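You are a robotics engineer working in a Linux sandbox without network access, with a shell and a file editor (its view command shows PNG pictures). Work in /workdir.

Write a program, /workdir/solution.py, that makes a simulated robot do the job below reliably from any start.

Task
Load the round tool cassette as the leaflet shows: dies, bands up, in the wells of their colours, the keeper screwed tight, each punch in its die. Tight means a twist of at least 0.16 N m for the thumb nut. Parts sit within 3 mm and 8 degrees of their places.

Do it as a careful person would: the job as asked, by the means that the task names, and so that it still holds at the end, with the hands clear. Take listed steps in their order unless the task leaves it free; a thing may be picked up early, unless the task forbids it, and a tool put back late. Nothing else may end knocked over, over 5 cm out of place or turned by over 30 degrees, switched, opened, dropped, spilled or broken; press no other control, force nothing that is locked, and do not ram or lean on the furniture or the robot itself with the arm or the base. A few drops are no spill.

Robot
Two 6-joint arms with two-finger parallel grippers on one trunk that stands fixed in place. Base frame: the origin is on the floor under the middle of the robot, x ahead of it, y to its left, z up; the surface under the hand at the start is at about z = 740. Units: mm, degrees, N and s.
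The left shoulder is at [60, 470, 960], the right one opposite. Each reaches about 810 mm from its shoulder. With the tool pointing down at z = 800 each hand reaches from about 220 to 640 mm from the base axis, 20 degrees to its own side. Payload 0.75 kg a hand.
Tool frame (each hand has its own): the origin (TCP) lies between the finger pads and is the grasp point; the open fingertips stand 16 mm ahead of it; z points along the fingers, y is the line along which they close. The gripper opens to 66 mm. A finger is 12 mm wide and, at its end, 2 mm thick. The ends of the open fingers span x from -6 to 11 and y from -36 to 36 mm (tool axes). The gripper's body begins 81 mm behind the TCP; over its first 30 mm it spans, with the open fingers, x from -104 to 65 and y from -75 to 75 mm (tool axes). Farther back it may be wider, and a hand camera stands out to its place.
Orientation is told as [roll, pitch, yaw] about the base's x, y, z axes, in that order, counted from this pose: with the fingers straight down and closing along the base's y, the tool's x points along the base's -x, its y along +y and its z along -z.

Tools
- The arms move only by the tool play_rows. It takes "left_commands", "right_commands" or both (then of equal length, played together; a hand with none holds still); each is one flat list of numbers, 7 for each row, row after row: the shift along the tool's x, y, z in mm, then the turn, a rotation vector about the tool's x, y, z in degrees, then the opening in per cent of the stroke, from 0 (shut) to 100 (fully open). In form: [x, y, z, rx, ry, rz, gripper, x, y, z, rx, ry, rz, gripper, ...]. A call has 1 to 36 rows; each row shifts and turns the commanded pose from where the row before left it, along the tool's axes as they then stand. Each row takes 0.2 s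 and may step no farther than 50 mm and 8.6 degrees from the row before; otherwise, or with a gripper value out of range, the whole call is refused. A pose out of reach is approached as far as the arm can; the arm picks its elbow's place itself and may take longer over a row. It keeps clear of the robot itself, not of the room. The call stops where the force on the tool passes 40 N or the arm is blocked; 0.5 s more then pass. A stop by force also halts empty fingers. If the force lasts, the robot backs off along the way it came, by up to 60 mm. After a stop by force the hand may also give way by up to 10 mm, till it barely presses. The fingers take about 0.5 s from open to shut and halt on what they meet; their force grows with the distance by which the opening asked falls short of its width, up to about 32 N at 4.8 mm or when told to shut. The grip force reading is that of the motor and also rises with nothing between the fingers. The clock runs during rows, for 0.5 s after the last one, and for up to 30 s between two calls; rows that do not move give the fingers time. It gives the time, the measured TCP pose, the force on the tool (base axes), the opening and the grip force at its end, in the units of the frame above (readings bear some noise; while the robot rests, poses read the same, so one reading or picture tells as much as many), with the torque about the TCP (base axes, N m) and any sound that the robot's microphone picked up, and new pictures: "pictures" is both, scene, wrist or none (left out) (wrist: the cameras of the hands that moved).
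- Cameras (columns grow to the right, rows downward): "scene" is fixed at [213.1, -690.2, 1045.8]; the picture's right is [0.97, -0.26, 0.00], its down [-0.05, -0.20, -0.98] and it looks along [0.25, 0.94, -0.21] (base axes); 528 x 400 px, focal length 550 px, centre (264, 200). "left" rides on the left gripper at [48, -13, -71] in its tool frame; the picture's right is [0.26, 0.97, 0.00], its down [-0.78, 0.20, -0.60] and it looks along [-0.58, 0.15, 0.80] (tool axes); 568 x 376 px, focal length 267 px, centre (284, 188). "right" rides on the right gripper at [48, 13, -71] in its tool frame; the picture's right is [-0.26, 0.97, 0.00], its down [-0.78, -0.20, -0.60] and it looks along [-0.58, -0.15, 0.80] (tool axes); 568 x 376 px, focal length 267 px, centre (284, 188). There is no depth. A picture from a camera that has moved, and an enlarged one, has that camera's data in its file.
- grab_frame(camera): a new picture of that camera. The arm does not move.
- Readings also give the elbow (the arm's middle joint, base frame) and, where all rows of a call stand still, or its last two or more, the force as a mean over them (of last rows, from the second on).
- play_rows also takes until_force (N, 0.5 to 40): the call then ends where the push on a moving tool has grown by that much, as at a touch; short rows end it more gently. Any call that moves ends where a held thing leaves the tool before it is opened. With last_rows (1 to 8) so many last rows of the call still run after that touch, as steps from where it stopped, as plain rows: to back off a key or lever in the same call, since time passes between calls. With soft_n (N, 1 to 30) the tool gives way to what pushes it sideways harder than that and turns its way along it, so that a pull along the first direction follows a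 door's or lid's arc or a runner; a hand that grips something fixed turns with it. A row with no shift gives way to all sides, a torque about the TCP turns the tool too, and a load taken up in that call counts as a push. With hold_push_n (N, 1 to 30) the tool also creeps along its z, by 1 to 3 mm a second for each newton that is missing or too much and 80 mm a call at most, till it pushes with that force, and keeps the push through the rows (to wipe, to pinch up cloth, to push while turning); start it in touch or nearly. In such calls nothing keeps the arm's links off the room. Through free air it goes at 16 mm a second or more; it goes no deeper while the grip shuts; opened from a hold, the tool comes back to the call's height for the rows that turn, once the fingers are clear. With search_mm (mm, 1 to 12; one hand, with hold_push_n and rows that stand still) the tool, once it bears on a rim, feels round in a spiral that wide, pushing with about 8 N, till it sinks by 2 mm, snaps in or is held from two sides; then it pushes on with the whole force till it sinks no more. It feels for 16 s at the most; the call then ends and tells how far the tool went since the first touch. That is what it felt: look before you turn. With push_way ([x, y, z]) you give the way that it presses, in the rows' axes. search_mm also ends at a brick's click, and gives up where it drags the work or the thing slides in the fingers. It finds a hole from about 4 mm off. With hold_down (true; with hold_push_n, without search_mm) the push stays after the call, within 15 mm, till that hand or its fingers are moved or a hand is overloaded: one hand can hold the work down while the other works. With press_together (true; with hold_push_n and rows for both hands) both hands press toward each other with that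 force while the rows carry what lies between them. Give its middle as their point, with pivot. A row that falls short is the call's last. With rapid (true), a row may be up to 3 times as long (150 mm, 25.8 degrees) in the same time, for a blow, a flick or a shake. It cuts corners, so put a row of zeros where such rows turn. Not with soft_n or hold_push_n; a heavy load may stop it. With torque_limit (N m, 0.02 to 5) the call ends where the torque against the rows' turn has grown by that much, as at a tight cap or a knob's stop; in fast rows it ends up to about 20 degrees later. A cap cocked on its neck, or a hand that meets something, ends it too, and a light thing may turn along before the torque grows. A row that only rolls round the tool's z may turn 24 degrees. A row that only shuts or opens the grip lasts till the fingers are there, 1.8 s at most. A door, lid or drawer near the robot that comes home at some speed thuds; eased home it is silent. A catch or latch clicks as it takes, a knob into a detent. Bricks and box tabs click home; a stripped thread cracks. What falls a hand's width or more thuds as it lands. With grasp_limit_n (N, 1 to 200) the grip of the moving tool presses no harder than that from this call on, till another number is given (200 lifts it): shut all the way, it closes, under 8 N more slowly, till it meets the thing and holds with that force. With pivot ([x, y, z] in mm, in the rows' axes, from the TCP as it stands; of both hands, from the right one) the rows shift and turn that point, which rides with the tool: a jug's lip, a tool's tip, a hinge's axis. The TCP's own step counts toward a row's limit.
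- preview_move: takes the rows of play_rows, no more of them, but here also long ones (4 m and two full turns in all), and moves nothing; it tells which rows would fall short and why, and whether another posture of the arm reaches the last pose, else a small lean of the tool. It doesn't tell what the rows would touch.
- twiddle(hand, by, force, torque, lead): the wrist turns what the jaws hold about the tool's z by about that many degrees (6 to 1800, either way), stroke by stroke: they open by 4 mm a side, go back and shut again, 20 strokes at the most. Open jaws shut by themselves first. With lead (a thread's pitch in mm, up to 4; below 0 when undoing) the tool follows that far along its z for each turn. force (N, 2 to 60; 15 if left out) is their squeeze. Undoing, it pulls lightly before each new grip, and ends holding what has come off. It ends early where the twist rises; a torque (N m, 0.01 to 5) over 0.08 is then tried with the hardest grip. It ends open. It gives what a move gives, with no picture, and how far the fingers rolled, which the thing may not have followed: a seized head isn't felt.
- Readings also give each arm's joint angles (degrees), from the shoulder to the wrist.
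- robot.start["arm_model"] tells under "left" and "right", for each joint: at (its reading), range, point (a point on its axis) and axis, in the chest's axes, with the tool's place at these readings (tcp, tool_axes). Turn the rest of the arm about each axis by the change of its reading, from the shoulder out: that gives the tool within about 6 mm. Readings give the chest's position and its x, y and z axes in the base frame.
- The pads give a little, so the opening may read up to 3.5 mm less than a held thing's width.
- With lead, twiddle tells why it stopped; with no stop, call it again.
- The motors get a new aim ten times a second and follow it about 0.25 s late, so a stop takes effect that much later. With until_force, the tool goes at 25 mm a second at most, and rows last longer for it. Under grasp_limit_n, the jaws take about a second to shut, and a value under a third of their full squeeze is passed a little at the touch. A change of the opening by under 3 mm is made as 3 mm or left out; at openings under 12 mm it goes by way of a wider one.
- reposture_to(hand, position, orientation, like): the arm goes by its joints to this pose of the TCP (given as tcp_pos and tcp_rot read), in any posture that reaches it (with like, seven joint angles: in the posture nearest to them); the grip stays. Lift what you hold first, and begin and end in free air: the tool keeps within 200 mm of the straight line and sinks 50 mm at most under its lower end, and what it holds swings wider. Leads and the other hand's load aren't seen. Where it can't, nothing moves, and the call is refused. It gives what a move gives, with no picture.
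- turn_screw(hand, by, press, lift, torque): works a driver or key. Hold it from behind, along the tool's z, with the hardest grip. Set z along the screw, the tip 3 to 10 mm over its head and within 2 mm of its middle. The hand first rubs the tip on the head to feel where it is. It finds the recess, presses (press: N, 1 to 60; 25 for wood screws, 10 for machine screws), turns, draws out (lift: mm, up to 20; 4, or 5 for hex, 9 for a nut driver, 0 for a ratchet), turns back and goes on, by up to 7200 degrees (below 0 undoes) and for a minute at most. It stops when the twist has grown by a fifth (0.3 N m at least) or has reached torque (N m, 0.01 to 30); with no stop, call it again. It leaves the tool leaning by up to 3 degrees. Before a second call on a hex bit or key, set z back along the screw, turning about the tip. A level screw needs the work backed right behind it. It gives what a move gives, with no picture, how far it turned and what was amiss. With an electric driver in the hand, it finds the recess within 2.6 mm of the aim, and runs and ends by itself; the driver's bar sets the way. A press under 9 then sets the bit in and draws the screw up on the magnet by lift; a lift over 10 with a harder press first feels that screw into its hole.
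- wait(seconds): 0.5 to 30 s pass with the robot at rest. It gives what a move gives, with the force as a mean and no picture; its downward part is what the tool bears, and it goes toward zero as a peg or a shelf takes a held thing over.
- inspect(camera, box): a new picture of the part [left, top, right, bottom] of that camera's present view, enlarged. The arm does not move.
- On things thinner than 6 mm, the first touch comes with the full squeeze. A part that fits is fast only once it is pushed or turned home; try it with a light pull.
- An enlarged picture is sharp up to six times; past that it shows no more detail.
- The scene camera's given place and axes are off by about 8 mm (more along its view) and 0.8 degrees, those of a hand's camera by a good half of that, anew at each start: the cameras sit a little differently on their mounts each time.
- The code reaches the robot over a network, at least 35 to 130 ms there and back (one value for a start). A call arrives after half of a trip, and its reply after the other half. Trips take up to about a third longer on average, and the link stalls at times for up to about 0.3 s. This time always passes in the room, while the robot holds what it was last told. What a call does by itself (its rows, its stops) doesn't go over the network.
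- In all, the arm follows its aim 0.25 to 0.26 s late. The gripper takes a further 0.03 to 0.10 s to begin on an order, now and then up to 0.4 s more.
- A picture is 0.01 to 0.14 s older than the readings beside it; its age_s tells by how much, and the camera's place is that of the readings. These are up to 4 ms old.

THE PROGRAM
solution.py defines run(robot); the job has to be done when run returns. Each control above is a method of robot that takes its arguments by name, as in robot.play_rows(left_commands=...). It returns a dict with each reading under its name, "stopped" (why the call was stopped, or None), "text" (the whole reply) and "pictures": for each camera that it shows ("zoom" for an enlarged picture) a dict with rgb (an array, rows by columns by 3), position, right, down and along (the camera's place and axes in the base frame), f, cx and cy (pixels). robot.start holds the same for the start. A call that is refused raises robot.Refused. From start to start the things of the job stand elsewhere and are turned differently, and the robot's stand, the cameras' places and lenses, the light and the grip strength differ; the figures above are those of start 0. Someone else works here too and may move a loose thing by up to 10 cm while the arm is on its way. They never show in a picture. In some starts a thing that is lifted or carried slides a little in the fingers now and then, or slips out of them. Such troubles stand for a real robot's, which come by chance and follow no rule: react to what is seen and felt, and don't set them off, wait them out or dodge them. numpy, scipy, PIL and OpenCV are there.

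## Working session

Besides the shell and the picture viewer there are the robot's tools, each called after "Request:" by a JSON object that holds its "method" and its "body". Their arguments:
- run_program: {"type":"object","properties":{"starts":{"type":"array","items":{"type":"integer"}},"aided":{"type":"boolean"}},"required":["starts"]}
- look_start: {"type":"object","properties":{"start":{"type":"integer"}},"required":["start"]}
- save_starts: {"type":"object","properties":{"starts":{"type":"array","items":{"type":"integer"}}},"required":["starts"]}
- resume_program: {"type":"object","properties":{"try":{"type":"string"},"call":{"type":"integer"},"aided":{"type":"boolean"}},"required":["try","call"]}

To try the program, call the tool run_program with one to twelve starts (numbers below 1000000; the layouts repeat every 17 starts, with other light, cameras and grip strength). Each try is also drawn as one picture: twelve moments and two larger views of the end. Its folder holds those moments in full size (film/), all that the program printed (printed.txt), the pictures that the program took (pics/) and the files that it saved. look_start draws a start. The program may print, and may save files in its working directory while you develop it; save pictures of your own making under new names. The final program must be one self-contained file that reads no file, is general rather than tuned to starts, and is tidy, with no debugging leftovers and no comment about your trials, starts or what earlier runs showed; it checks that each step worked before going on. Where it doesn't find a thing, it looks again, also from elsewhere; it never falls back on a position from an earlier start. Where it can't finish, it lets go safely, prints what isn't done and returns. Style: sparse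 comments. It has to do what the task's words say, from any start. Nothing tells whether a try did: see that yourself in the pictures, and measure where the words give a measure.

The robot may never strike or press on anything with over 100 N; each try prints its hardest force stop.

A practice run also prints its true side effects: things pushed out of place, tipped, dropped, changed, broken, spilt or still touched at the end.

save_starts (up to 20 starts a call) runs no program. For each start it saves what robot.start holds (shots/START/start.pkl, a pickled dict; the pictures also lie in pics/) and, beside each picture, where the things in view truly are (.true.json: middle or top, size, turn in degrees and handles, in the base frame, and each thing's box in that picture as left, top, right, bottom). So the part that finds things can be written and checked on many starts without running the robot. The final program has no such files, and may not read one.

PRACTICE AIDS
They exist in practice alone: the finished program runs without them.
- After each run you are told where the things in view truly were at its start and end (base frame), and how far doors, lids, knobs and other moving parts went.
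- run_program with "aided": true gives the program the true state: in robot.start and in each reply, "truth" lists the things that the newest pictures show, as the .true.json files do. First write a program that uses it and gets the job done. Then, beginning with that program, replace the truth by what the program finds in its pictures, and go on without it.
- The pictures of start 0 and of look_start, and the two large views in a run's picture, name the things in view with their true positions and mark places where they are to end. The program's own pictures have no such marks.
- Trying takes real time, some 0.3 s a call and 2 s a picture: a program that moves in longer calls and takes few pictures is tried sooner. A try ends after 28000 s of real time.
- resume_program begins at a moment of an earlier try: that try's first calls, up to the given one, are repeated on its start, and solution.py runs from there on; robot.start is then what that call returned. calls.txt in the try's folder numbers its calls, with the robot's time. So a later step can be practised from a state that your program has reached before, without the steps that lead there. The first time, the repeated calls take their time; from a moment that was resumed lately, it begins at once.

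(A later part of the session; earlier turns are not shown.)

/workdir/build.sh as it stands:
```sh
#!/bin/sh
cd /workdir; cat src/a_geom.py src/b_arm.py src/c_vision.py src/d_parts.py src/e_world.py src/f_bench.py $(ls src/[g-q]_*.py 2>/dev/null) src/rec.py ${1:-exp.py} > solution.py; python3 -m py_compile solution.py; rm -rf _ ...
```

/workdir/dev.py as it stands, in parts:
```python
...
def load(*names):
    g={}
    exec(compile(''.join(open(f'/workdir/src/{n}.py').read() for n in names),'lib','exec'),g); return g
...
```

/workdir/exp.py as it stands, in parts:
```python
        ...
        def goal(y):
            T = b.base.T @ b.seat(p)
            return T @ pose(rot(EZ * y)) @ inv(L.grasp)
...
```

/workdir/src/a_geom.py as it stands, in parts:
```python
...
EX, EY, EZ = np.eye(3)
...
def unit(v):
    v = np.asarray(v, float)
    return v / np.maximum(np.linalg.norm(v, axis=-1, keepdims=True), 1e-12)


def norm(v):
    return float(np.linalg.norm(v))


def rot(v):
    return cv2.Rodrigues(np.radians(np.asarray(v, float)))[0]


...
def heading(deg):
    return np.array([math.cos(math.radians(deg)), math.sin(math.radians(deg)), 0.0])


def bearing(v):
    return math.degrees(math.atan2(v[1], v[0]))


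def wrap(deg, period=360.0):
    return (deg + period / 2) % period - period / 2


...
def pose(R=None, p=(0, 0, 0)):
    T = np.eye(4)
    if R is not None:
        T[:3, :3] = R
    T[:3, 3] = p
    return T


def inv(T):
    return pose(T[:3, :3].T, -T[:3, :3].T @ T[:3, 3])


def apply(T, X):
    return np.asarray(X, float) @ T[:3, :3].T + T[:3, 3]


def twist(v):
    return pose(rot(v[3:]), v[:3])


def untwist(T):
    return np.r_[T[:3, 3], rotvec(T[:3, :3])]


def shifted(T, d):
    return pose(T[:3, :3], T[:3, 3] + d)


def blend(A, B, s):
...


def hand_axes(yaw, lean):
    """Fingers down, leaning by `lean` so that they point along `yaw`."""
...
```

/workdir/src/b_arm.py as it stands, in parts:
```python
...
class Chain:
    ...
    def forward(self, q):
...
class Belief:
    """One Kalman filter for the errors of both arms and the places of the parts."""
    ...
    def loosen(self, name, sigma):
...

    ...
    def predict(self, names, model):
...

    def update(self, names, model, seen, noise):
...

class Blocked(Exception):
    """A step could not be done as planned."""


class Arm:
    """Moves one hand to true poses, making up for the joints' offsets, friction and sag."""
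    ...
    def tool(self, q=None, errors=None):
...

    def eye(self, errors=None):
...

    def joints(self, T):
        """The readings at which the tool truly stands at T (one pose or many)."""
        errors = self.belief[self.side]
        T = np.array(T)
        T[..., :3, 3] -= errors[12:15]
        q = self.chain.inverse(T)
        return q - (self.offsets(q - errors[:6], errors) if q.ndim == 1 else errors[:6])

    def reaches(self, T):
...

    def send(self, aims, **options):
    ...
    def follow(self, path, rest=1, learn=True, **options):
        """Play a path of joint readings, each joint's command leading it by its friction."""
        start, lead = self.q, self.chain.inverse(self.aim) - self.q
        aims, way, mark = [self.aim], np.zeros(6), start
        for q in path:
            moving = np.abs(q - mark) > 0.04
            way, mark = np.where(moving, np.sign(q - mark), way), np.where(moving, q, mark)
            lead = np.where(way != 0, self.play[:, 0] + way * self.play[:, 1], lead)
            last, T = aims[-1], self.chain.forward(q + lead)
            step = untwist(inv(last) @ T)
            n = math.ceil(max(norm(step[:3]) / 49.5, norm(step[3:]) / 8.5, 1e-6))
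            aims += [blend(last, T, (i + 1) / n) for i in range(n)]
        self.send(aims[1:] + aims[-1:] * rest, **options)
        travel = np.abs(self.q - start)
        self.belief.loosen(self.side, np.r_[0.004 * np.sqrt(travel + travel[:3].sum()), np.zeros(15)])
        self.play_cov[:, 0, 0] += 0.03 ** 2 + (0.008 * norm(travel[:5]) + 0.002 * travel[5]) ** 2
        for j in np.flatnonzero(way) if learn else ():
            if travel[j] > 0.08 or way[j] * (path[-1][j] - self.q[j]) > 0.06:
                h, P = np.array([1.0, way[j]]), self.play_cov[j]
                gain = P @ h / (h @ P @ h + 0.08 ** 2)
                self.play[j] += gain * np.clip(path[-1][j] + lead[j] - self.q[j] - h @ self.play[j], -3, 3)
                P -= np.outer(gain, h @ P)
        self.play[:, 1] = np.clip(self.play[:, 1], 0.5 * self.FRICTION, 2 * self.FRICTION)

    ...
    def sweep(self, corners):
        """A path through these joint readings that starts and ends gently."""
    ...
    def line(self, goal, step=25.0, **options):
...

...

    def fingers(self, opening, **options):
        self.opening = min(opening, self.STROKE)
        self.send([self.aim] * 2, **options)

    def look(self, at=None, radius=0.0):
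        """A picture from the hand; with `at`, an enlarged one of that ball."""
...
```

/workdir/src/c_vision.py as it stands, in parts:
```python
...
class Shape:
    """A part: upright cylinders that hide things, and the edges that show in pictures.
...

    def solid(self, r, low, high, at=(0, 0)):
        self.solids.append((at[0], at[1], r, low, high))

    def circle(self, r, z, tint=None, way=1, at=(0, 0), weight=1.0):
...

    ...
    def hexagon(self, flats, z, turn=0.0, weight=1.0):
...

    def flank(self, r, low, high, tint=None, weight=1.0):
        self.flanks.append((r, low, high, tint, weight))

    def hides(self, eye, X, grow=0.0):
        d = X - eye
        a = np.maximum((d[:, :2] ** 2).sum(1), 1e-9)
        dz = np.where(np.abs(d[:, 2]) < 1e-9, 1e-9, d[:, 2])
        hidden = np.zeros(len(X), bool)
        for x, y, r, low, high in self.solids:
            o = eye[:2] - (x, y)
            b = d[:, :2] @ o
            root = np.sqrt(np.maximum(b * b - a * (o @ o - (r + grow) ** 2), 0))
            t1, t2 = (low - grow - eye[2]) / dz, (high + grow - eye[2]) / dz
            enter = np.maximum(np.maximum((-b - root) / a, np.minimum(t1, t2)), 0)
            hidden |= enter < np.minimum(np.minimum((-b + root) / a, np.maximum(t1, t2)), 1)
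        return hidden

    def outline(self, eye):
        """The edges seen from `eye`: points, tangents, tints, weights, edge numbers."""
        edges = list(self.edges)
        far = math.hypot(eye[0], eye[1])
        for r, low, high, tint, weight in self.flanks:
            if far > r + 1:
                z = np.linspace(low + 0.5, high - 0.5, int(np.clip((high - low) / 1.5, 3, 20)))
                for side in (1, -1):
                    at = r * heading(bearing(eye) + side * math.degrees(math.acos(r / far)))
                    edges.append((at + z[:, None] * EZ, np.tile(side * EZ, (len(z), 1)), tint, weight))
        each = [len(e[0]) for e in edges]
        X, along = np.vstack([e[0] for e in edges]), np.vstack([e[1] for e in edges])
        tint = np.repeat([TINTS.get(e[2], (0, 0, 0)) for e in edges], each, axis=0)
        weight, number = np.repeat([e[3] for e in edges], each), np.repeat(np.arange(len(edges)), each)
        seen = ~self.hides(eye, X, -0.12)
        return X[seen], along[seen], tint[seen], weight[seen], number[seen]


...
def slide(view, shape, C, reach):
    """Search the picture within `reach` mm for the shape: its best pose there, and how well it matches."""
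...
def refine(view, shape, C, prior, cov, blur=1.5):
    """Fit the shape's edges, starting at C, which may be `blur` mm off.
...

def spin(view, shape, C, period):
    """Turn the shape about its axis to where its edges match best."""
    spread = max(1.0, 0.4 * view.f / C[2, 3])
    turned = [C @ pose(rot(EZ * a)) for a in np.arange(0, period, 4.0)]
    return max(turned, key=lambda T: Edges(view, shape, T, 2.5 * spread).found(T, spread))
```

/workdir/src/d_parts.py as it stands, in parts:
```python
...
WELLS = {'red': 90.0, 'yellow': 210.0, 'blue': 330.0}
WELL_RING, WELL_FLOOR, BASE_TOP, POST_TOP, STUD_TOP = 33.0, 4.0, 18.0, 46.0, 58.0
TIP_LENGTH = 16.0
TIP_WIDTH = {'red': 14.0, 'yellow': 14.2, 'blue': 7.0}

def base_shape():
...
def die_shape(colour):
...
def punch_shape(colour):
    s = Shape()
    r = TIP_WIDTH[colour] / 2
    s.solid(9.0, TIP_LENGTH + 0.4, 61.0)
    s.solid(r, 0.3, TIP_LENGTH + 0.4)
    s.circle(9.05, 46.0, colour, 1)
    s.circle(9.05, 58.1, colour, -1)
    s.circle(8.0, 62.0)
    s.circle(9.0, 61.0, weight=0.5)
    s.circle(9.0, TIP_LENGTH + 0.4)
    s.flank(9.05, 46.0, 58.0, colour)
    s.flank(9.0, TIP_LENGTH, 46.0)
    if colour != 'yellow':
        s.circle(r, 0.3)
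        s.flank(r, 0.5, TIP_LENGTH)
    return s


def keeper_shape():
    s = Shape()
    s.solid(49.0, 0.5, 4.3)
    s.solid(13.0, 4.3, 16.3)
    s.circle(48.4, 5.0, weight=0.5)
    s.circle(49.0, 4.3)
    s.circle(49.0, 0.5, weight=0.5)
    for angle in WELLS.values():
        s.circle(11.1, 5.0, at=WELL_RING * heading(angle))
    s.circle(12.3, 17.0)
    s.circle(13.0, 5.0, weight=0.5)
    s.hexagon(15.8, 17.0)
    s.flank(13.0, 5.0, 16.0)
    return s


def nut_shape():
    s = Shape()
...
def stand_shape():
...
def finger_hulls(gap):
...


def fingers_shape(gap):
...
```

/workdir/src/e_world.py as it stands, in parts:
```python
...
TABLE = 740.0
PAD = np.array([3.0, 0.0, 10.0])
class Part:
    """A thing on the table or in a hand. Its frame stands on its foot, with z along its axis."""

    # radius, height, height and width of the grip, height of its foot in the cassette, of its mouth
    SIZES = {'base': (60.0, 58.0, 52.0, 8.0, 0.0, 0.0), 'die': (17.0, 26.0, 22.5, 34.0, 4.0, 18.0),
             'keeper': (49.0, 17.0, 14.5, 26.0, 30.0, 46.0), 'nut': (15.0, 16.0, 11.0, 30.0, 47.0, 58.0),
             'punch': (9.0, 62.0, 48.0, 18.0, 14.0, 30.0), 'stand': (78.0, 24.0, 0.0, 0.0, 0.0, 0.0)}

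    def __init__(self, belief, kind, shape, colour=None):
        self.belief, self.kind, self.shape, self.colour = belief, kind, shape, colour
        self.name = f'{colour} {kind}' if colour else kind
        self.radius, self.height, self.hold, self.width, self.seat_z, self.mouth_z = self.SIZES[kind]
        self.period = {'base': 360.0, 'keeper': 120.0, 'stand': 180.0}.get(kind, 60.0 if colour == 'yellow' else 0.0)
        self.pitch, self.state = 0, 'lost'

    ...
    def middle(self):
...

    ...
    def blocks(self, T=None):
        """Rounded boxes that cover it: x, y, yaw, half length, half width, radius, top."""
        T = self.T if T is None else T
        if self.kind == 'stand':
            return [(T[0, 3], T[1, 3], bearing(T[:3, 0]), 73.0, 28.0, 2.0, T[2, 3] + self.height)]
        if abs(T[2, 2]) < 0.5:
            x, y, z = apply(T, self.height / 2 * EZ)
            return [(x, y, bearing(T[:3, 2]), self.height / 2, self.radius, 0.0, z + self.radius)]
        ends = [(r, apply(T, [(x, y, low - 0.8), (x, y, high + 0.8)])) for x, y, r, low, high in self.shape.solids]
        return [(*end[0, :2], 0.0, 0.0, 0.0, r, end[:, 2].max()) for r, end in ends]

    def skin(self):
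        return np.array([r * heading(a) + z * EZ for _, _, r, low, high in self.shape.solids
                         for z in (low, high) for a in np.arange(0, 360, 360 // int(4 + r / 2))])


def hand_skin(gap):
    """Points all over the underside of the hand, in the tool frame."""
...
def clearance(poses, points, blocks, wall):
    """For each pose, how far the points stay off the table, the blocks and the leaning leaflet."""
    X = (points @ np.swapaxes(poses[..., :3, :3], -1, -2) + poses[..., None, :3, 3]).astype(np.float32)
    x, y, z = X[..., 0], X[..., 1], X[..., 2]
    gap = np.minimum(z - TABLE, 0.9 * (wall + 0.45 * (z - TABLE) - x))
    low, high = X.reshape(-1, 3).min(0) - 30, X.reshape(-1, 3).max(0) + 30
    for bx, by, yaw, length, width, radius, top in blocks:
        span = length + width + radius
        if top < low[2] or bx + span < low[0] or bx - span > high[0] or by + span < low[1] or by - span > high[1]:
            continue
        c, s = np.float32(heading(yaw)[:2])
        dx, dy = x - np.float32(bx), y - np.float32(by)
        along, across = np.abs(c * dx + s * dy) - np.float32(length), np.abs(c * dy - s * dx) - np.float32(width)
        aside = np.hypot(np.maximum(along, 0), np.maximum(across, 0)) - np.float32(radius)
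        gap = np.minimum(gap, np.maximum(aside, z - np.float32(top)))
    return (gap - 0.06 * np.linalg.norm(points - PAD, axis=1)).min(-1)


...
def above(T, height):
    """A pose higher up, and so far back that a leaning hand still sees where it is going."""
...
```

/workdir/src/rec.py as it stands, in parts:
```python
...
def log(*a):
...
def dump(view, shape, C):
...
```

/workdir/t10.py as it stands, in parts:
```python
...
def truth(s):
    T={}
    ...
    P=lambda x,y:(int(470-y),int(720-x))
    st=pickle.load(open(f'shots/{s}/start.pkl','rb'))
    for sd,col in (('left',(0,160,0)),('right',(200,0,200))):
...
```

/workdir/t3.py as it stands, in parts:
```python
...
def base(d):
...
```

View /workdir/tmp/m.png

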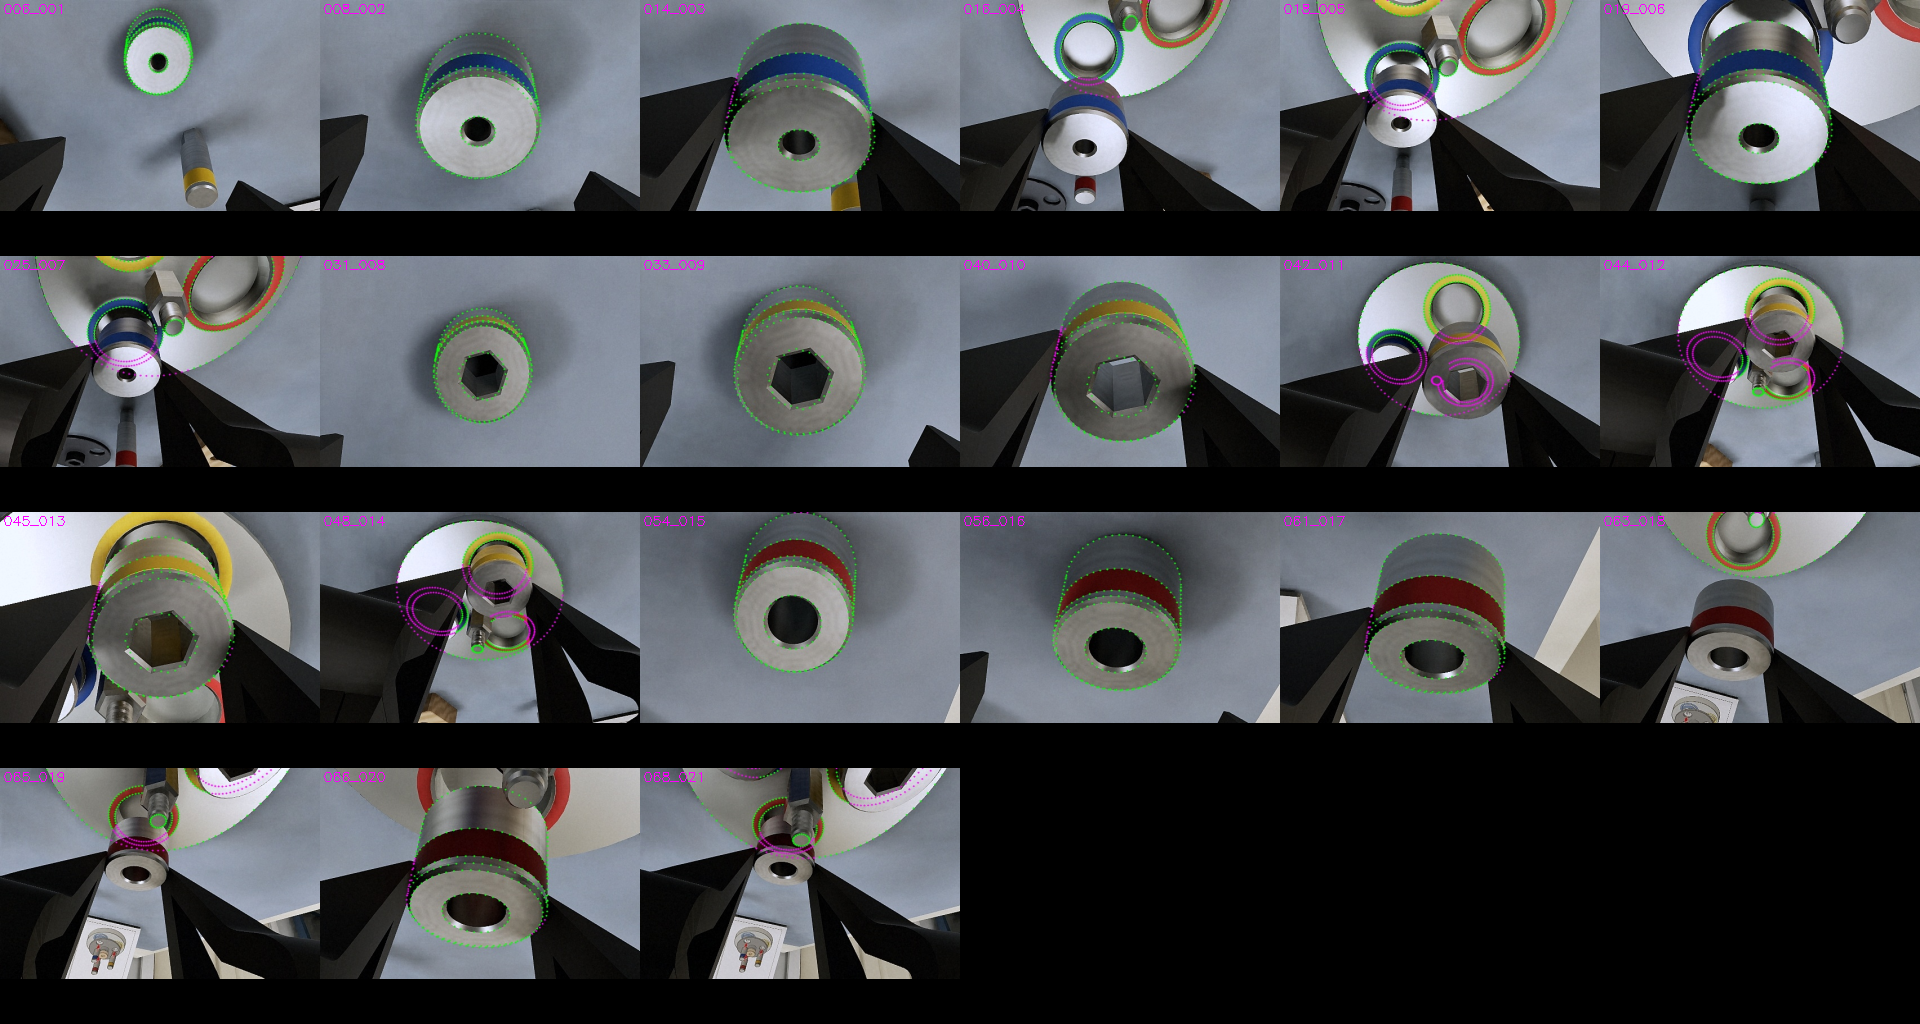

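```bash
cd /workdir && python3 - <<'E'
p='/workdir/src/c_vision.py'; s=open(p).read()
s=s.replace('''    def solid(self, r, low, high, at=(0, 0)):
        self.solids.append((at[0], at[1], r, low, high))
''','''    def solid(self, r, low, high, at=(0, 0), bores=()):
        self.solids.append((at[0], at[1], r, low, high, bores))
''')
s=s.replace('''        self.flanks.append((r, low, high, tint, weight))
''','''        self.flanks.append((np.zeros(3), r, low, high, tint, weight))

    def add(self, other, T):
        """Take in another shape that stands upright at T."""
        x, y, z = T[:3, 3]
        self.edges += [(apply(T, X), along @ T[:3, :3].T, *rest) for X, along, *rest in other.edges]
        self.flanks += [(apply(T, at), *rest) for at, *rest in other.flanks]
        self.solids += [(x + a, y + b, r, low + z, high + z, bores) for a, b, r, low, high, bores in other.solids]
''')
s=s.replace('''        for x, y, r, low, high in self.solids:''','''        for x, y, r, low, high, bores in self.solids:''')
s=s.replace('''            hidden |= enter < np.minimum(np.minimum((-b + root) / a, np.maximum(t1, t2)), 1)
''','''            leave = np.minimum(np.minimum((-b + root) / a, np.maximum(t1, t2)), 1)
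            through = enter < leave
            for at, width in bores:
                through &= np.maximum(*(np.linalg.norm(o + t[:, None] * d[:, :2] - at, axis=1) for t in (enter, leave))) > width
            hidden |= through
''')
s=s.replace('''        far = math.hypot(eye[0], eye[1])
        for r, low, high, tint, weight in self.flanks:
            if far > r + 1:''','''        for foot, r, low, high, tint, weight in self.flanks:
            far = norm((eye - foot)[:2])
            if far > r + 1:''')
s=s.replace("at = r * heading(bearing(eye) + side","at = foot + r * heading(bearing(eye - foot) + side")
s=s.replace('''def spin(view''','''def locate(view, shape, prior, cov, reach):
    """The best of several fits: from the prior, from the best match within reach, and at other distances."""
    first = slide(view, shape, prior, reach)[0]
    ray = unit(first[:3, 3]) * min(math.sqrt(np.trace(cov[:3, :3])), 5.0)
    starts = [(prior, 0.8), (first, 1.5), (first, 0.6)] + [(shifted(first, k * ray), 0.8) for k in (-1, 1) if norm(ray) > 2]
    return max((refine(view, shape, C, C, cov, blur) for C, blur in starts), key=lambda fit: fit[2])


def spin(view''')
open(p,'w').write(s)

p='/workdir/src/d_parts.py'; s=open(p).read()
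s=s.replace("WELL_RING, WELL_FLOOR, BASE_TOP, POST_TOP, STUD_TOP = 33.0, 4.0, 18.0, 46.0, 58.0","WELL_RING, BASE_TOP, POST_TOP, STUD_TOP = 33.0, 18.0, 46.0, 58.0")
s=s.replace("'yellow': 14.2","'yellow': 13.0")
s=s.replace('''    if colour != 'yellow':
        s.circle(r, 0.3)
        s.flank(r, 0.5, TIP_LENGTH)
    return s
''','''    if colour != 'yellow':
        s.circle(r, 0.3)
        s.flank(r, 0.5, TIP_LENGTH)
    return s


def hexagon_tip_shape():
    s = Shape()
    s.solids = punch_shape('yellow').solids
    s.hexagon(TIP_WIDTH['yellow'], 0.5)
    for angle in range(0, 360, 60):
        corner = heading(angle) * TIP_WIDTH['yellow'] / math.sqrt(3)
        s.line(corner, corner + TIP_LENGTH * EZ)
    return s
''')
s=s.replace('''def keeper_shape():
    s = Shape()
    s.solid(49.0, 0.5, 4.3)
''','''def keeper_shape(holes=True):
    s = Shape()
    s.solid(49.0, 0.5, 4.3, bores=[(WELL_RING * heading(angle)[:2], 10.0) for angle in WELLS.values()])
''')
s=s.replace('''    for angle in WELLS.values():
        s.circle(11.1, 5.0, at=WELL_RING * heading(angle))
    s.circle(12.3, 17.0)
    s.circle(13.0, 5.0, weight=0.5)
    s.hexagon(15.8, 17.0)
    s.flank(13.0, 5.0, 16.0)
''','''    s.circle(12.3, 17.0)
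    s.circle(13.0, 5.0, weight=0.5)
    s.flank(13.0, 5.0, 16.0)
    if holes:
        s.hexagon(15.8, 17.0)
        for angle in WELLS.values():
            s.circle(11.1, 5.0, at=WELL_RING * heading(angle))
''')
open(p,'w').write(s)

p='/workdir/src/e_world.py'; s=open(p).read()
s=s.replace("""'die': (17.0, 26.0, 22.5, 34.0, 4.0, 18.0),
             'keeper': (49.0, 17.0, 14.5, 26.0, 30.0, 46.0), 'nut': (15.0, 16.0, 11.0, 30.0, 47.0, 58.0),
             'punch': (9.0, 62.0, 48.0, 18.0, 14.0, 30.0)""","""'die': (17.0, 26.0, 22.0, 34.0, 6.0, 18.0),
             'keeper': (49.0, 17.0, 14.5, 26.0, 32.0, 46.0), 'nut': (15.0, 16.0, 11.0, 30.0, 49.0, 58.0),
             'punch': (9.0, 62.0, 48.0, 18.0, 16.0, 32.0)""")
s=s.replace("self.pitch, self.state = 0, 'lost'","self.pitch, self.turn, self.state = 0, 0.0, 'lost'")
s=s.replace("for x, y, r, low, high in self.shape.solids]","for x, y, r, low, high, _ in self.shape.solids]")
s=s.replace("for _, _, r, low, high in self.shape.solids","for _, _, r, low, high, _ in self.shape.solids")
s=s.replace('''    """For each pose, how far the points stay off the table, the blocks and the leaning leaflet."""''','''    """For each pose and point, the distance to the table, the blocks and the leaning leaflet."""''')
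s=s.replace("- np.float32(radius)","- np.float32(radius + 2.5)")
s=s.replace("    return (gap - 0.06 * np.linalg.norm(points - PAD, axis=1)).min(-1)","    return gap")
open(p,'w').write(s)

p='/workdir/src/b_arm.py'; s=open(p).read()
s=s.replace('''    def fingers(self, opening, **options):
        self.opening = min(opening, self.STROKE)
        self.send([self.aim] * 2, **options)
''','''    def relax(self):
        """Stop pressing on whatever the hand touches."""
        self.follow_aim(self.chain.forward(self.q + self.play[:, 0]))

    def follow_aim(self, T):
        self.send(between(self.aim, T))

    def fingers(self, opening, **options):
        self.opening = min(opening, self.STROKE)
        self.send([self.aim] * 3, **options)
''')
s=s.replace('''            last, T = aims[-1], self.chain.forward(q + lead)
            step = untwist(inv(last) @ T)
            n = math.ceil(max(norm(step[:3]) / 49.5, norm(step[3:]) / 8.5, 1e-6))
            aims += [blend(last, T, (i + 1) / n) for i in range(n)]
''','''            aims += between(aims[-1], self.chain.forward(q + lead))
''')
s=s.replace('''        self.follow_aim(self.chain.forward(self.q + self.play[:, 0]))

    def follow_aim(self, T):
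        self.send(between(self.aim, T))
''','''        self.send(between(self.aim, self.chain.forward(self.q + self.play[:, 0])))
''')
s=s.replace('''class Blocked(Exception):''','''def between(A, B):
    """Poses from A (left out) to B, no farther apart than a row may step."""
    step = untwist(inv(A) @ B)
    n = math.ceil(max(norm(step[:3]) / 49.5, norm(step[3:]) / 8.5, 1e-6))
    return [blend(A, B, (i + 1) / n) for i in range(n)]


class Blocked(Exception):''')
open(p,'w').write(s)
E
cat > src/f_bench.py <<'E'
# ---------------------------------------------------------------- seeing and moving

FIT_NOISE = np.diag(np.square([0.15, 0.15, 0.2, 0.12, 0.12, 0.25]))


def noise_of(info):
    return np.linalg.inv(info + np.diag([1e-4] * 3 + [1e-5] * 3)) + FIT_NOISE


class Bench:
    """The two arms, the parts, and the ways to look at them and to move among them."""

    def __init__(self, robot):
        self.robot, self.belief = robot, Belief()
        self.arms = [Arm(robot, side, self.belief) for side in ('left', 'right')]
        part = lambda *args: Part(self.belief, *args)
        self.base, self.stand = part('base', base_shape()), part('stand', stand_shape())
        self.keeper, self.nut = part('keeper', keeper_shape()), part('nut', nut_shape())
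        self.dies = {c: part('die', die_shape(c), c) for c in WELLS}
        self.punches = {c: part('punch', punch_shape(c), c) for c in WELLS}
        self.parts = [self.base, self.stand, self.keeper, *self.dies.values(), self.nut, *self.punches.values()]

    def seat(self, part, turn=None):
        """The part's place in the frame of the base."""
        at = WELL_RING * heading(WELLS[part.colour]) if part.colour else np.zeros(3)
        return pose(rot(EZ * (part.turn if turn is None else turn)), at + part.seat_z * EZ)

    def where(self, part):
        return self.base.T @ self.seat(part) if part.state == 'seated' else part.T

    def shape_of(self, part):
        """The base is seen together with what sits in it."""
        if part is not self.base:
            return part.shape
        shape = base_shape()
        for p in self.parts:
            if p.state == 'seated':
                shape.add(keeper_shape(holes=False) if p is self.keeper else p.shape, self.seat(p))
        return shape

    def blocks(self, *without):
        return [block for part in self.parts if part.state in ('loose', 'seated') and part not in without
                for block in part.blocks(self.where(part))]

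    def wall(self):
        """The leaflet stands behind all parts."""
        return max([570.0] + [p.middle[0] + p.radius + 5 for p in self.parts if p.state == 'loose' and p is not self.stand])

    def sight(self, view, part):
        """Tell the view which known things may hide this part."""
        arm = view.arm
        others = [p for p in self.parts if p is not part
                  and (p.state == 'loose' or (p.state == 'seated' and part is not self.base))]
        view.blockers = [(inv(arm.eye()), finger) for finger in finger_hulls(arm.gap)]
        view.blockers += [(inv(view.T) @ self.where(p), p.shape) for p in others]
        if arm.load and arm.load is not part:
            view.blockers.append((inv(arm.eye()) @ arm.grasp, arm.load.shape))
        return view

    def find_camera(self, arm, view):
        """Where the camera sits on the hand, from how it sees the fingers."""
        model = lambda errors: inv(arm.eye(errors))
        prior, cov = self.belief.predict([arm.side], model)
        reach = 3 * math.sqrt(cov[0, 0] + cov[1, 1]) + 1
        C, info, score = locate(view, fingers_shape(arm.gap), prior, 4 * cov + FIT_NOISE, reach)
        if score > 0.4:
            self.belief.update([arm.side], model, C, noise_of(info))
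        log('camera', arm.side, round(score, 2), self.belief[arm.side][6:12])

    def in_camera(self, arm, part):
        model = lambda errors, place: inv(arm.tool(errors=errors) @ arm.eye(errors)) @ part.model(place)
        return [arm.side, part.name], model

    def fit(self, view, part, reach):
        """Match the part near where it is expected; tell the filter if it is there."""
        names, model = self.in_camera(view.arm, part)
        prior, cov = self.belief.predict(names, model)
        shape, loose = self.shape_of(part), 4 * cov + np.diag(np.square([5, 5, 3, 0.7, 0.7, 4]))
        C, info, score = locate(self.sight(view, part), shape, prior, loose, reach)
        if part.period and part.kind != 'punch' and not part.pitch and cov[5, 5] > 10 ** 2:
            C = spin(view, shape, C, part.period)
            C, info, score = refine(view, shape, C, C, loose, 0.8)
            self.belief.x[self.belief.slots[part.name][3]] += untwist(inv(prior) @ C)[5]
            prior, cov = self.belief.predict(names, model)
        miss = untwist(inv(C) @ prior)
        surprise = math.sqrt(miss @ np.linalg.solve(cov + noise_of(info), miss))
        log('fit', part.name, round(score, 2), 'miss', miss, 'surprise', round(surprise, 1)); dump(view, shape, C)
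        if score < 0.42:
            return False
        if surprise > 4.5:
            self.belief.loosen(part.name, [norm(miss[:3]), norm(miss[:3]), 0, norm(miss[3:])])
        self.belief.update(names, model, C, noise_of(info))
        return True

    def observe(self, arm, part, slack=5.0):
        cov = self.belief.predict(*self.in_camera(arm, part))[1]
        reach = min(3 * math.sqrt(np.linalg.eigvalsh(cov[:3, :3])[-1]) + slack, 60.0)
        return self.fit(arm.look(part.middle, math.hypot(part.radius, part.height / 2) + reach), part, reach)

    def weigh_up(self, arm):
        """Measure how the held part sits in the fingers. False if it is not seen there."""
        part = arm.load
        view = arm.look(apply(arm.tool() @ arm.grasp, part.height / 2 * EZ), math.hypot(part.radius, part.height / 2) + 7)
        prior = inv(arm.eye()) @ arm.grasp
        about = pose(arm.grasp[:3, :3].T, part.hold * EZ)
        ways = np.array([untwist(about @ twist(0.01 * way) @ inv(about)) / 0.01 for way in np.diag([3, 0.6, 3, 1, 6, 1])])
        cov = ways.T @ ways + np.diag([0, 0, 0, 0, 0, 9.0])
        C, info, score = locate(self.sight(view, part), part.shape, prior, cov, 5.0)
        log('held', part.name, round(score, 2), untwist(inv(prior) @ C), 'gap', arm.gap); dump(view, part.shape, C)
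        if score > 0.4:
            arm.grasp = arm.eye() @ C
        return score > 0.4

    def park(self, arm):
        home = pose(hand_axes(-25 * arm.sign, 0), (310, 430 * arm.sign, 1000))
        if norm((arm.tool() - home)[:3, 3]) > 40:
            self.travel(arm, home)

    def travel(self, arm, goal):
        """Rise clear, swing over by the joints and come down to the goal."""
        skin = np.vstack([hand_skin(arm.gap), apply(arm.grasp, arm.load.skin())]) if arm.load else hand_skin(arm.gap)
        blocks, wall, now, best = self.blocks(), self.wall(), arm.tool(), None
        for level in (0, 80, 110, 150, 200, 260):
            ends = []
            for T in (now, goal):
                rise = max(TABLE + level - T[2, 3], 0)
                inward = unit((arm.chain.shoulder - T[:3, 3]) * (1, 1, 0))
                tops = [shifted(T, rise * EZ + k * rise * inward) for k in (0, 0.15, 0.4, 0.8)]
                ends.append(next((top for top in tops if arm.joints(top)[2] > min(22, arm.joints(T)[2] - 0.1)), tops[-1]))
            path = arm.sweep(np.array([arm.q] + [arm.joints(T) for T in (*ends, goal)]))
            poses = np.array([now] + [arm.tool(q) for q in path])
            gaps = clearance(poses, skin, blocks, wall).min(1)
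            wanted = [gap - 3 + 0.2 * np.linalg.norm(poses[:, :3, 3] - T[:3, 3], axis=1)
                      for gap, T in ((gaps[0], now), (gaps[-1], goal))]
            room = (gaps - np.minimum(np.minimum(*wanted), 22)).min()
            if best is None or room > best[0]:
                best = room, path
            if room >= 0:
                break
        log('travel', arm.side, goal[:3, 3], 'level', level, 'room', round(best[0], 1), 'rows', len(best[1]))
        arm.follow(best[1], rest=2)


E
cat > src/g_plan.py <<'E'
# ---------------------------------------------------------------- choosing grips

LEANS, YAWS = np.arange(-40, 61, 5), np.arange(-180, 180, 10)
HAND_AXES = np.array([[hand_axes(yaw, lean) for yaw in YAWS] for lean in LEANS])


class Planner:
    """Finds the hand and grip that bring a part to its seat, by way of the table if need be."""

    def __init__(self, bench):
        self.bench = bench

    def strain(self, arm, poses, gap, blocks, rise):
        """How awkward it is to come down to each pose; infinite where it can't be done."""
        flat = poses.reshape(-1, 4, 4)
        cost = np.full(len(flat), np.inf)
        ok = arm.reaches(flat) & arm.reaches(above(flat, rise))
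        if ok.any():
            T, skin = flat[ok], hand_skin(gap)
            lever = np.linalg.norm((skin - PAD)[:, ::2], axis=1) + 5
            way = np.array([T, shifted(T, 18 * EZ), above(T, 25), above(T, rise)])
            room = (clearance(way, skin, blocks, self.bench.wall()) / lever).min(axis=(0, 2))
            q, lean = arm.joints(T), np.degrees(np.arcsin(np.clip(-T[:, 2, 0], -1, 1)))
            terms = [lean / 28, np.minimum(lean, 0) / 25, np.maximum(48 - q[:, 2], 0) / 14, q[:, 3] / 55,
                     np.maximum(32 - q[:, 4], 0) / 10, q[:, 5] / 130, np.maximum(0.2 - room, 0) / 0.09]
            cost[ok] = np.where(room > 0.05, np.square(terms).sum(0), np.inf)
        return cost.reshape(poses.shape[:-2])

    def grips(self, part, T):
        """Tool poses for every lean and yaw on the part at T, and which of them hold it squarely."""
        pitch = round(math.degrees(math.acos(np.clip(T[2, 2], -1, 1))) / 90) * 90
        axes, square = HAND_AXES, np.ones(len(YAWS), bool)
        if pitch == 90:
            axes, square = rot(EZ * bearing(T[:3, 2])) @ HAND_AXES, YAWS % 180 == 0
        poses = np.zeros(axes.shape[:2] + (4, 4))
        poses[..., :3, :3], poses[..., 3, 3] = axes, 1
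        poses[..., :3, 3] = apply(T, part.grip_height(pitch) * EZ) - axes @ part.pad
        # the lean that the hand would have if the part stood upright
        slant = wrap(LEANS[:, None] + pitch * np.where(YAWS == 0, 1, -1))
        return poses, square & part.allows(LEANS)[:, None], slant.astype(int)

    def table(self, arm, part, T, blocks, spare):
        poses, usable, slant = self.grips(part, T)
        cost = np.full(usable.shape, np.inf)
        cost[usable] = self.strain(arm, poses[usable], part.width + spare, blocks, 60)
        return cost, poses, slant

    def seating(self, arm, part, yaw):
        """The strain of seating the part, for each lean and yaw of a grip on it while it stands at `yaw`."""
        bench = self.bench
        key = arm.side
        if key not in self.known:
            T = bench.base.T @ bench.seat(part, 0.0)
            self.known[key] = 1.5 * self.table(arm, part, T, bench.blocks(part), 9)[0]
        cost = self.known[key]
        if not part.period:
            return np.tile(cost.min(1, keepdims=True), len(YAWS))
        cost = np.maximum(cost, np.maximum(np.roll(cost, 1, 1), np.roll(cost, -1, 1)) - 1)
        cost = np.min([np.roll(cost, k, 1) for k in range(0, 36, int(part.period) // 10)], axis=0)
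        if part.kind == 'punch':
            return np.tile(cost.max(1, keepdims=True), len(YAWS))
        if yaw is None:
            return np.tile(cost.min(1, keepdims=True), len(YAWS))
        return np.roll(cost, -round((bearing(bench.base.T[:3, 0]) - yaw) / 10), 1)

    def spots(self, part):
        """Free places on the table that suit both hands, the best first."""
        x, y = np.meshgrid(np.arange(270, 481, 15.0), np.arange(-150, 301, 15.0))
        points = np.c_[x.ravel(), y.ravel(), np.full(x.size, TABLE + 200)]
        blocks = [block[:6] + (2 * TABLE,) for block in self.bench.blocks(part)]
        free = clearance(np.eye(4), points, blocks, 1e4) - part.radius
        far = [np.linalg.norm(points[:, :2] - arm.chain.shoulder[:2], axis=1) for arm in self.bench.arms]
        spots = []
        for weight in (1.0, 0.15, 0.0):
            cost = (np.maximum(far[0] - 530, 0) + weight * np.maximum(far[1] - 530, 0)) / 40 + np.maximum(85 - free, 0) / 15
            cost += np.linalg.norm(points[:, :2] - (340, 30), axis=1) / 400
            for spot in spots:
                cost[np.linalg.norm(points[:, :2] - spot, axis=1) < 50] = np.inf
            spots.append(points[np.where(free > 22, cost, np.inf).argmin(), :2])
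        return spots

    def rests(self, part):
        """Ways to set the part down: its pose, and the tables of both hands for it."""
        if 'rests' not in self.known:
            blocks, rests = self.bench.blocks(part), []
            for n, spot in enumerate(self.spots(part)):
                ways = [(0, 0)]
                if part.pitch == 180 and n == 0:
                    ways += [(90, yaw) for yaw in range(0, 360, 30)]
                for pitch, yaw in ways:
                    T = pose(rot(EZ * yaw), (*spot, TABLE)) @ part.rest(pitch)
                    rests.append((T, [self.table(arm, part, T, blocks, 16) for arm in self.bench.arms]))
            self.known['rests'] = rests
        return self.known['rests']

    def onward(self, arm, part, slant, yaw, hops):
        """For grips of these slants: the least strain still to come, and the rest (if any) that gives it."""
        seat = self.seating(arm, part, yaw)
        row = (slant - LEANS[0]) // 5
        inside = (row >= 0) & (row < len(LEANS))
        best = np.where(inside, seat[np.where(inside, row, 0), np.arange(len(YAWS))], np.inf)
        choice = np.full(best.shape, -1)
        if hops:
            for n, (T, tables) in enumerate(self.rests(part)):
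                if (n, hops) not in self.known:
                    self.known[n, hops] = min((cost + self.onward(other, part, slants, None, hops - 1)[0]).min()
                                              for other, (cost, _, slants) in zip(self.bench.arms, tables))
                cost, _, slants = tables[self.bench.arms.index(arm)]
                down = {s: cost[slants == s].min() for s in np.unique(slants[np.isfinite(cost)])}
                total = np.vectorize(lambda s: down.get(s, np.inf))(slant) + self.known[n, hops] + part.relay_cost
                best, choice = np.minimum(best, total), np.where(total < best, n, choice)
        return best, choice

    def pick(self, part):
        """The hand, its pose and opening for taking the part, and where to rest it (None: straight to its seat)."""
        self.known, options = {}, []
        yaw = None if part.pitch else bearing(part.T[:3, 0])
        for arm in self.bench.arms:
            for spare, penalty in ((22, 0.0), (11, 1.0)):
                cost, poses, slant = self.table(arm, part, part.T, self.bench.blocks(), spare)
                rest, choice = self.onward(arm, part, slant, yaw, 2)
                total = cost + rest + penalty
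                best = np.unravel_index(total.argmin(), total.shape)
                options.append((total[best], arm, poses[best], part.width + spare, choice[best]))
        total, arm, T, opening, choice = min(options, key=lambda option: option[0])
        if not np.isfinite(total):
            raise Blocked(f'no hand can bring the {part.name} to its place')
        log('plan', part.name, arm.side, 'cost', round(total, 1), 'lean', round(math.degrees(math.asin(-T[2, 0]))), 'yaw', round(bearing(np.cross(T[:3, 1], EZ))), 'open', opening, 'rest', None if choice < 0 else self.rests(part)[choice][0][:3, 3])
        return arm, T, opening, None if choice < 0 else self.rests(part)[choice][0]

    def put(self, arm, places):
        """Of these poses for the held part, the number of the one that strains least; None if none will do."""
        cost = self.strain(arm, np.array(places) @ inv(arm.grasp), arm.load.width + 9, self.bench.blocks(), 45)
        return int(cost.argmin()) if np.isfinite(cost.min()) else None


E
python3 - <<'E'
p='/workdir/src/e_world.py'; s=open(p).read()
s=s.replace('''        self.pitch, self.turn, self.state = 0, 0.0, 'lost'
''','''        self.pad = PAD - (2 * EX if kind == 'nut' else 0)
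        self.relay_cost = 6.0 if kind == 'punch' else 2.5
        self.pitch, self.turn, self.state = 0, 0.0, 'lost'

    def grip_height(self, pitch):
        return self.hold if pitch == 0 or self.kind == 'punch' else self.height / 2

    def allows(self, leans):
        return np.ones(len(leans), bool)
''')
open(p,'w').write(s)
p='/workdir/src/g_plan.py'; s=open(p).read()
s=s.replace('''        cost = self.known[key]
''','''        cost = self.known[key]
        if part is bench.nut:
            cost = np.where(LEANS[:, None] == 0, cost, np.inf)
''').replace("square & part.allows(LEANS)[:, None]","np.tile(square, (len(LEANS), 1))")
open(p,'w').write(s)
p='/workdir/src/e_world.py'; s=open(p).read()
s=s.replace('''
    def allows(self, leans):
        return np.ones(len(leans), bool)
''','')
open(p,'w').write(s)
p='/workdir/src/a_geom.py'; s=open(p).read()
s=s.replace('''    return pose(T[:3, :3], T[:3, 3] + d)
''','''    T = np.array(T)
    T[..., :3, 3] += d
    return T
''')
open(p,'w').write(s)
E
cat > t13.py <<'E'
from dev import *
import time
from t10 import truth
g=load('a_geom','b_arm','c_vision','d_parts','e_world','f_bench','g_plan'); globals().update(g)
g['log']=lambda *a:print('   ',*a); g['dump']=lambda *a:0
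def tn(p,T):
    for n in T:
        if (p.kind in n.split()[-1:] or (p.kind == 'keeper' and 'keeper' in n)) and (not p.colour or p.colour in n): return n
class Rb: pass
for s in map(int,sys.argv[1:]) if sys.argv[1:] else range(17):
    r=Rb(); r.start=pickle.load(open(f'shots/{s}/start.pkl','rb')); b=Bench(r); T=truth(s); P=Planner(b)
    for p in b.parts:
        n=tn(p,T)
        if n is None: print('missing',p.name); continue
        t=T[n]
        if t['tilt']>10:
            print(t); yaw={5:45,14:60}[s]; p.put(np.array(t['centre'])-31*heading(yaw),yaw,90,1)
        else: p.put(t['centre'],t['yaw'],0,1)
    print('start',s, 'base',b.base.T[:2,3]); t0=time.time()
    for p in [*b.dies.values(),b.keeper,b.nut,*b.punches.values()]:
        if p.state=='lost': continue
        try: P.pick(p)
        except Blocked as e: print('   !!',e)
        p.state='seated'
    print('   time',round(time.time()-t0,1))
E
python3 t13.py | sed 's/plan //; s/cost //; s/open/o/; s/rest None//; s/\.0//g' | tr -s ' ' | awk '/^start|missing|name/{printf "\n%s:",$0; next}{printf "%s;",$0}'
```

```text
start 0 base [383. 162.]: red die left 1.9 lean -10 yaw -150 o 56 ; yellow die left 0 lean 0 yaw -20 o 56 ; blue die left 0.1 lean 0 yaw -40 o 56 ; keeper left 1.3 lean 15 yaw -50 o 48 ; nut right 4.7 lean 20 yaw 40 o 52 rest [270. 60. 740.]; red punch left 0 lean 0 yaw -50 o 40 ; yellow punch left 1.7 lean 15 yaw -50 o 40 ; blue punch right 4.7 lean 30 yaw 70 o 40 ; time 6.4;
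start 1 base [362. 151.]: red die left 0.2 lean 0 yaw -20 o 56 ; yellow die right 2.8 lean 10 yaw 60 o 56 rest [270. 75. 740.]; blue die left 0 lean 0 yaw -10 o 56 ; keeper left 0.1 lean 0 yaw -60 o 48 ; nut right 2.5 lean 0 yaw 50 o 52 rest [300. 0. 740.]; red punch right 6.1 lean 0 yaw 40 o 40 rest [300. 0. 740.]; yellow punch left 0.3 lean 5 yaw -60 o 40 ; blue punch left 0.4 lean 10 yaw -50 o 40 ; time 6.3;
start 2 base [433. 126.]: red die left 0.1 lean 0 yaw -20 o 56 ; yellow die left 0 lean 0 yaw -50 o 56 ; blue die left 0.2 lean 0 yaw -30 o 56 ; keeper left 0.3 lean 10 yaw -50 o 48 ; nut left 0 lean 0 yaw -30 o 52 ; red punch left 0.9 lean 15 yaw -40 o 40 ; yellow punch left 2.4 lean 20 yaw -70 o 40 ; blue punch right 4.5 lean 30 yaw -40 o 40 ; time 6.5;
start 3 base [484. 333.]: red die left 0.3 lean 0 yaw -40 o 56 ; yellow die left 0.1 lean 0 yaw -60 o 56 ; blue die left 0.1 lean 0 yaw -40 o 56 ; keeper left 1.1 lean 15 yaw -70 o 48 ; nut left 4.6 lean -10 yaw -180 o 52 rest [300. 60. 740.]; red punch right 6.1 lean 0 yaw 50 o 40 rest [300. 0. 740.]; yellow punch left 0.4 lean 0 yaw -40 o 40 ; blue punch right 6.1 lean 0 yaw 40 o 40 rest [300. 0. 740.]; time 5.1;
start 4 base [401. 104.]: red die left 1.1 lean 15 yaw -50 o 56 ; yellow die left 0 lean 0 yaw -50 o 56 ; blue die left 0.1 lean 0 yaw -10 o 56 ; keeper left 0.7 lean 10 yaw -80 o 48 ; nut left 0 lean 0 yaw -40 o 52 ; red punch left 1.2 lean 15 yaw -50 o 40 ; yellow punch right 6.2 lean 5 yaw 50 o 40 rest [270. 15. 740.]; blue punch left 1 lean -5 yaw -140 o 40 ; time 6.3;
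{'name': 'yellow hexagon punch', 'centre': [635, -66, 749], 'size': [18, 18, 62], 'yaw': 135, 'tilt': 90, 'foot_top_z': [738, 759], 'box': [173, 238, 209, 251]}:
start 5 base [490. 58.]: red die left 2.4 lean 15 yaw 20 o 56 ; yellow die left 0.2 lean 5 yaw -60 o 56 ; blue die left 2.8 lean 15 yaw -90 o 56 ; keeper right 3.8 lean 0 yaw 40 o 48 rest [ 270. -120. 740.]; !! no hand can bring the nut to its place; red punch left 5.9 lean 35 yaw -50 o 40 ; !! no hand can bring the yellow punch to its place; blue punch left 1.5 lean 15 yaw -30 o 40 ; time 6.4;
start 6 base [475. 77.]: red die left 2.1 lean 20 yaw -50 o 56 ; yellow die left 0 lean 0 yaw -30 o 56 ; blue die left 3.1 lean 25 yaw -40 o 56 ; keeper left 2.2 lean 20 yaw -50 o 48 ; nut left 0.9 lean 0 yaw -60 o 52 ; red punch left 1.2 lean 15 yaw -50 o 40 ; yellow punch left 0.1 lean 0 yaw -40 o 40 ; blue punch right 3.3 lean 25 yaw 70 o 40 ; time 7.5;
start 7 base [378. 126.]: red die left 0.1 lean 0 yaw -20 o 56 ; yellow die left 0 lean 0 yaw -10 o 56 ; blue die left 0.3 lean 0 yaw -50 o 56 ; keeper left 0.7 lean 15 yaw -60 o 48 ; nut left 0 lean 0 yaw -60 o 52 ; red punch left 0.1 lean 5 yaw -60 o 40 ; yellow punch left 0.7 lean 10 yaw -50 o 40 ; blue punch left 2.3 lean 20 yaw -70 o 40 ; time 7.7;
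start 8 base [383. 29.]: red die left 0.1 lean 0 yaw -30 o 56 ; yellow die left 0.3 lean 5 yaw -20 o 56 ; blue die left 0.1 lean 0 yaw -30 o 56 ; keeper right 0.5 lean 10 yaw 30 o 48 ; nut left 0.1 lean 0 yaw -70 o 52 ; red punch left 0.1 lean 0 yaw -40 o 40 ; yellow punch right 4 lean 15 yaw 60 o 40 ; blue punch right 1.5 lean 20 yaw 50 o 40 ; time 6.4;
start 9 base [350. -37.]: red die left 0.1 lean 0 yaw -40 o 56 ; yellow die left 2.6 lean 20 yaw -20 o 56 ; blue die left 3.3 lean 20 yaw -50 o 56 ; keeper right 0 lean 0 yaw 40 o 48 ; nut right 0.1 lean 0 yaw 50 o 52 ; red punch right 5.7 lean 30 yaw 40 o 40 ; yellow punch left 7.1 lean 0 yaw -40 o 40 rest [270. 105. 740.]; blue punch left 0.9 lean 15 yaw -50 o 40 ; time 6.9;
start 10 base [349. 143.]: red die left 0.1 lean 0 yaw -30 o 56 ; yellow die left 0.2 lean 0 yaw -30 o 56 ; blue die left 0.3 lean 10 yaw -40 o 56 ; keeper right 2.5 lean 0 yaw 50 o 48 rest [270. -45. 740.]; nut right 2.9 lean 10 yaw 50 o 52 rest [270. 0. 740.]; red punch left 0.9 lean 15 yaw -30 o 40 ; yellow punch left 5.7 lean 30 yaw -30 o 40 ; blue punch left 0.1 lean 5 yaw -50 o 40 ; time 8.2;
start 11 base [443. 100.]: red die left 0.1 lean 5 yaw -30 o 56 ; yellow die left 0.2 lean 0 yaw -60 o 56 ; blue die left 0 lean 0 yaw -30 o 56 ; keeper left 3 lean 25 yaw -50 o 48 ; nut left 3.8 lean 15 yaw -50 o 52 rest [270. 150. 740.]; red punch right 3.2 lean 25 yaw 40 o 40 ; yellow punch right 11.5 lean 35 yaw 40 o 40 rest [270. 150. 740.]; blue punch left 0 lean 0 yaw -60 o 40 ; time 7.9;
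start 12 base [521. 158.]: red die left 0.4 lean 5 yaw -20 o 56 ; yellow die left 1.3 lean -5 yaw -30 o 56 ; blue die left 0 lean 0 yaw -60 o 56 ; keeper left 1.7 lean 20 yaw -80 o 48 ; nut left 0.1 lean 0 yaw -30 o 52 ; red punch left 0.3 lean 10 yaw -60 o 40 ; yellow punch left 2.2 lean 10 yaw -50 o 40 ; blue punch right 7.4 lean 20 yaw 50 o 40 rest [345. 30. 740.]; time 7.9;
start 13 base [555. 68.]: red die left 1.4 lean 20 yaw -50 o 56 ; yellow die left 4.6 lean 30 yaw 40 o 56 ; blue die left 2.5 lean 15 yaw -100 o 56 ; keeper right 4.6 lean 0 yaw 40 o 48 rest [270. 15. 740.]; !! no hand can bring the nut to its place; red punch right 7.1 lean 40 yaw 90 o 40 ; !! no hand can bring the yellow punch to its place; blue punch right 7.5 lean 0 yaw 30 o 40 rest [300. 0. 740.]; time 9.5;
{'name': 'blue piercing punch', 'centre': [457, -135, 749], 'size': [18, 18, 62], 'yaw': -117, 'tilt': 90, 'foot_top_z': [738, 759], 'box': [293, 299, 341, 316]}:
start 14 base [430. 64.]: red die left 0.1 lean 0 yaw -50 o 56 ; yellow die left 0.3 lean 10 yaw -20 o 56 ; blue die left 8.7 lean 40 yaw -20 o 56 ; keeper left 2.1 lean 20 yaw -50 o 48 ; nut right 2.5 lean 0 yaw 30 o 52 rest [270. 15. 740.]; red punch left 2.2 lean 20 yaw -40 o 40 ; yellow punch right 7.7 lean 20 yaw 50 o 40 rest [270. 60. 740.]; !! no hand can bring the blue punch to its place; time 8.3;
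start 15 base [370. 25.]: red die left 0.2 lean 5 yaw -50 o 56 ; yellow die left 2 lean 15 yaw -30 o 56 ; blue die left 0 lean 0 yaw -40 o 56 ; keeper right 0.6 lean 10 yaw 0 o 48 ; nut right 6.3 lean 20 yaw 20 o 52 rest [270. -60. 740.]; red punch right 1.4 lean 20 yaw 50 o 40 ; yellow punch right 3.6 lean 25 yaw 40 o 40 ; blue punch right 0.9 lean 10 yaw 50 o 40 ; time 7.6;
start 16 base [361. 120.]: red die left 0.8 lean 10 yaw -40 o 56 ; yellow die left 0 lean 0 yaw -60 o 56 ; blue die left 0 lean 0 yaw -20 o 56 ; keeper left 6.7 lean 30 yaw -40 o 48 ; nut left 1.9 lean 0 yaw -50 o 52 ; red punch right 1.7 lean 20 yaw 60 o 40 ; yellow punch right 6.2 lean 0 yaw 30 o 40 rest [270. -15. 740.]; blue punch right 6.1 lean 35 yaw 30 o 40 ; time 7.5;
```

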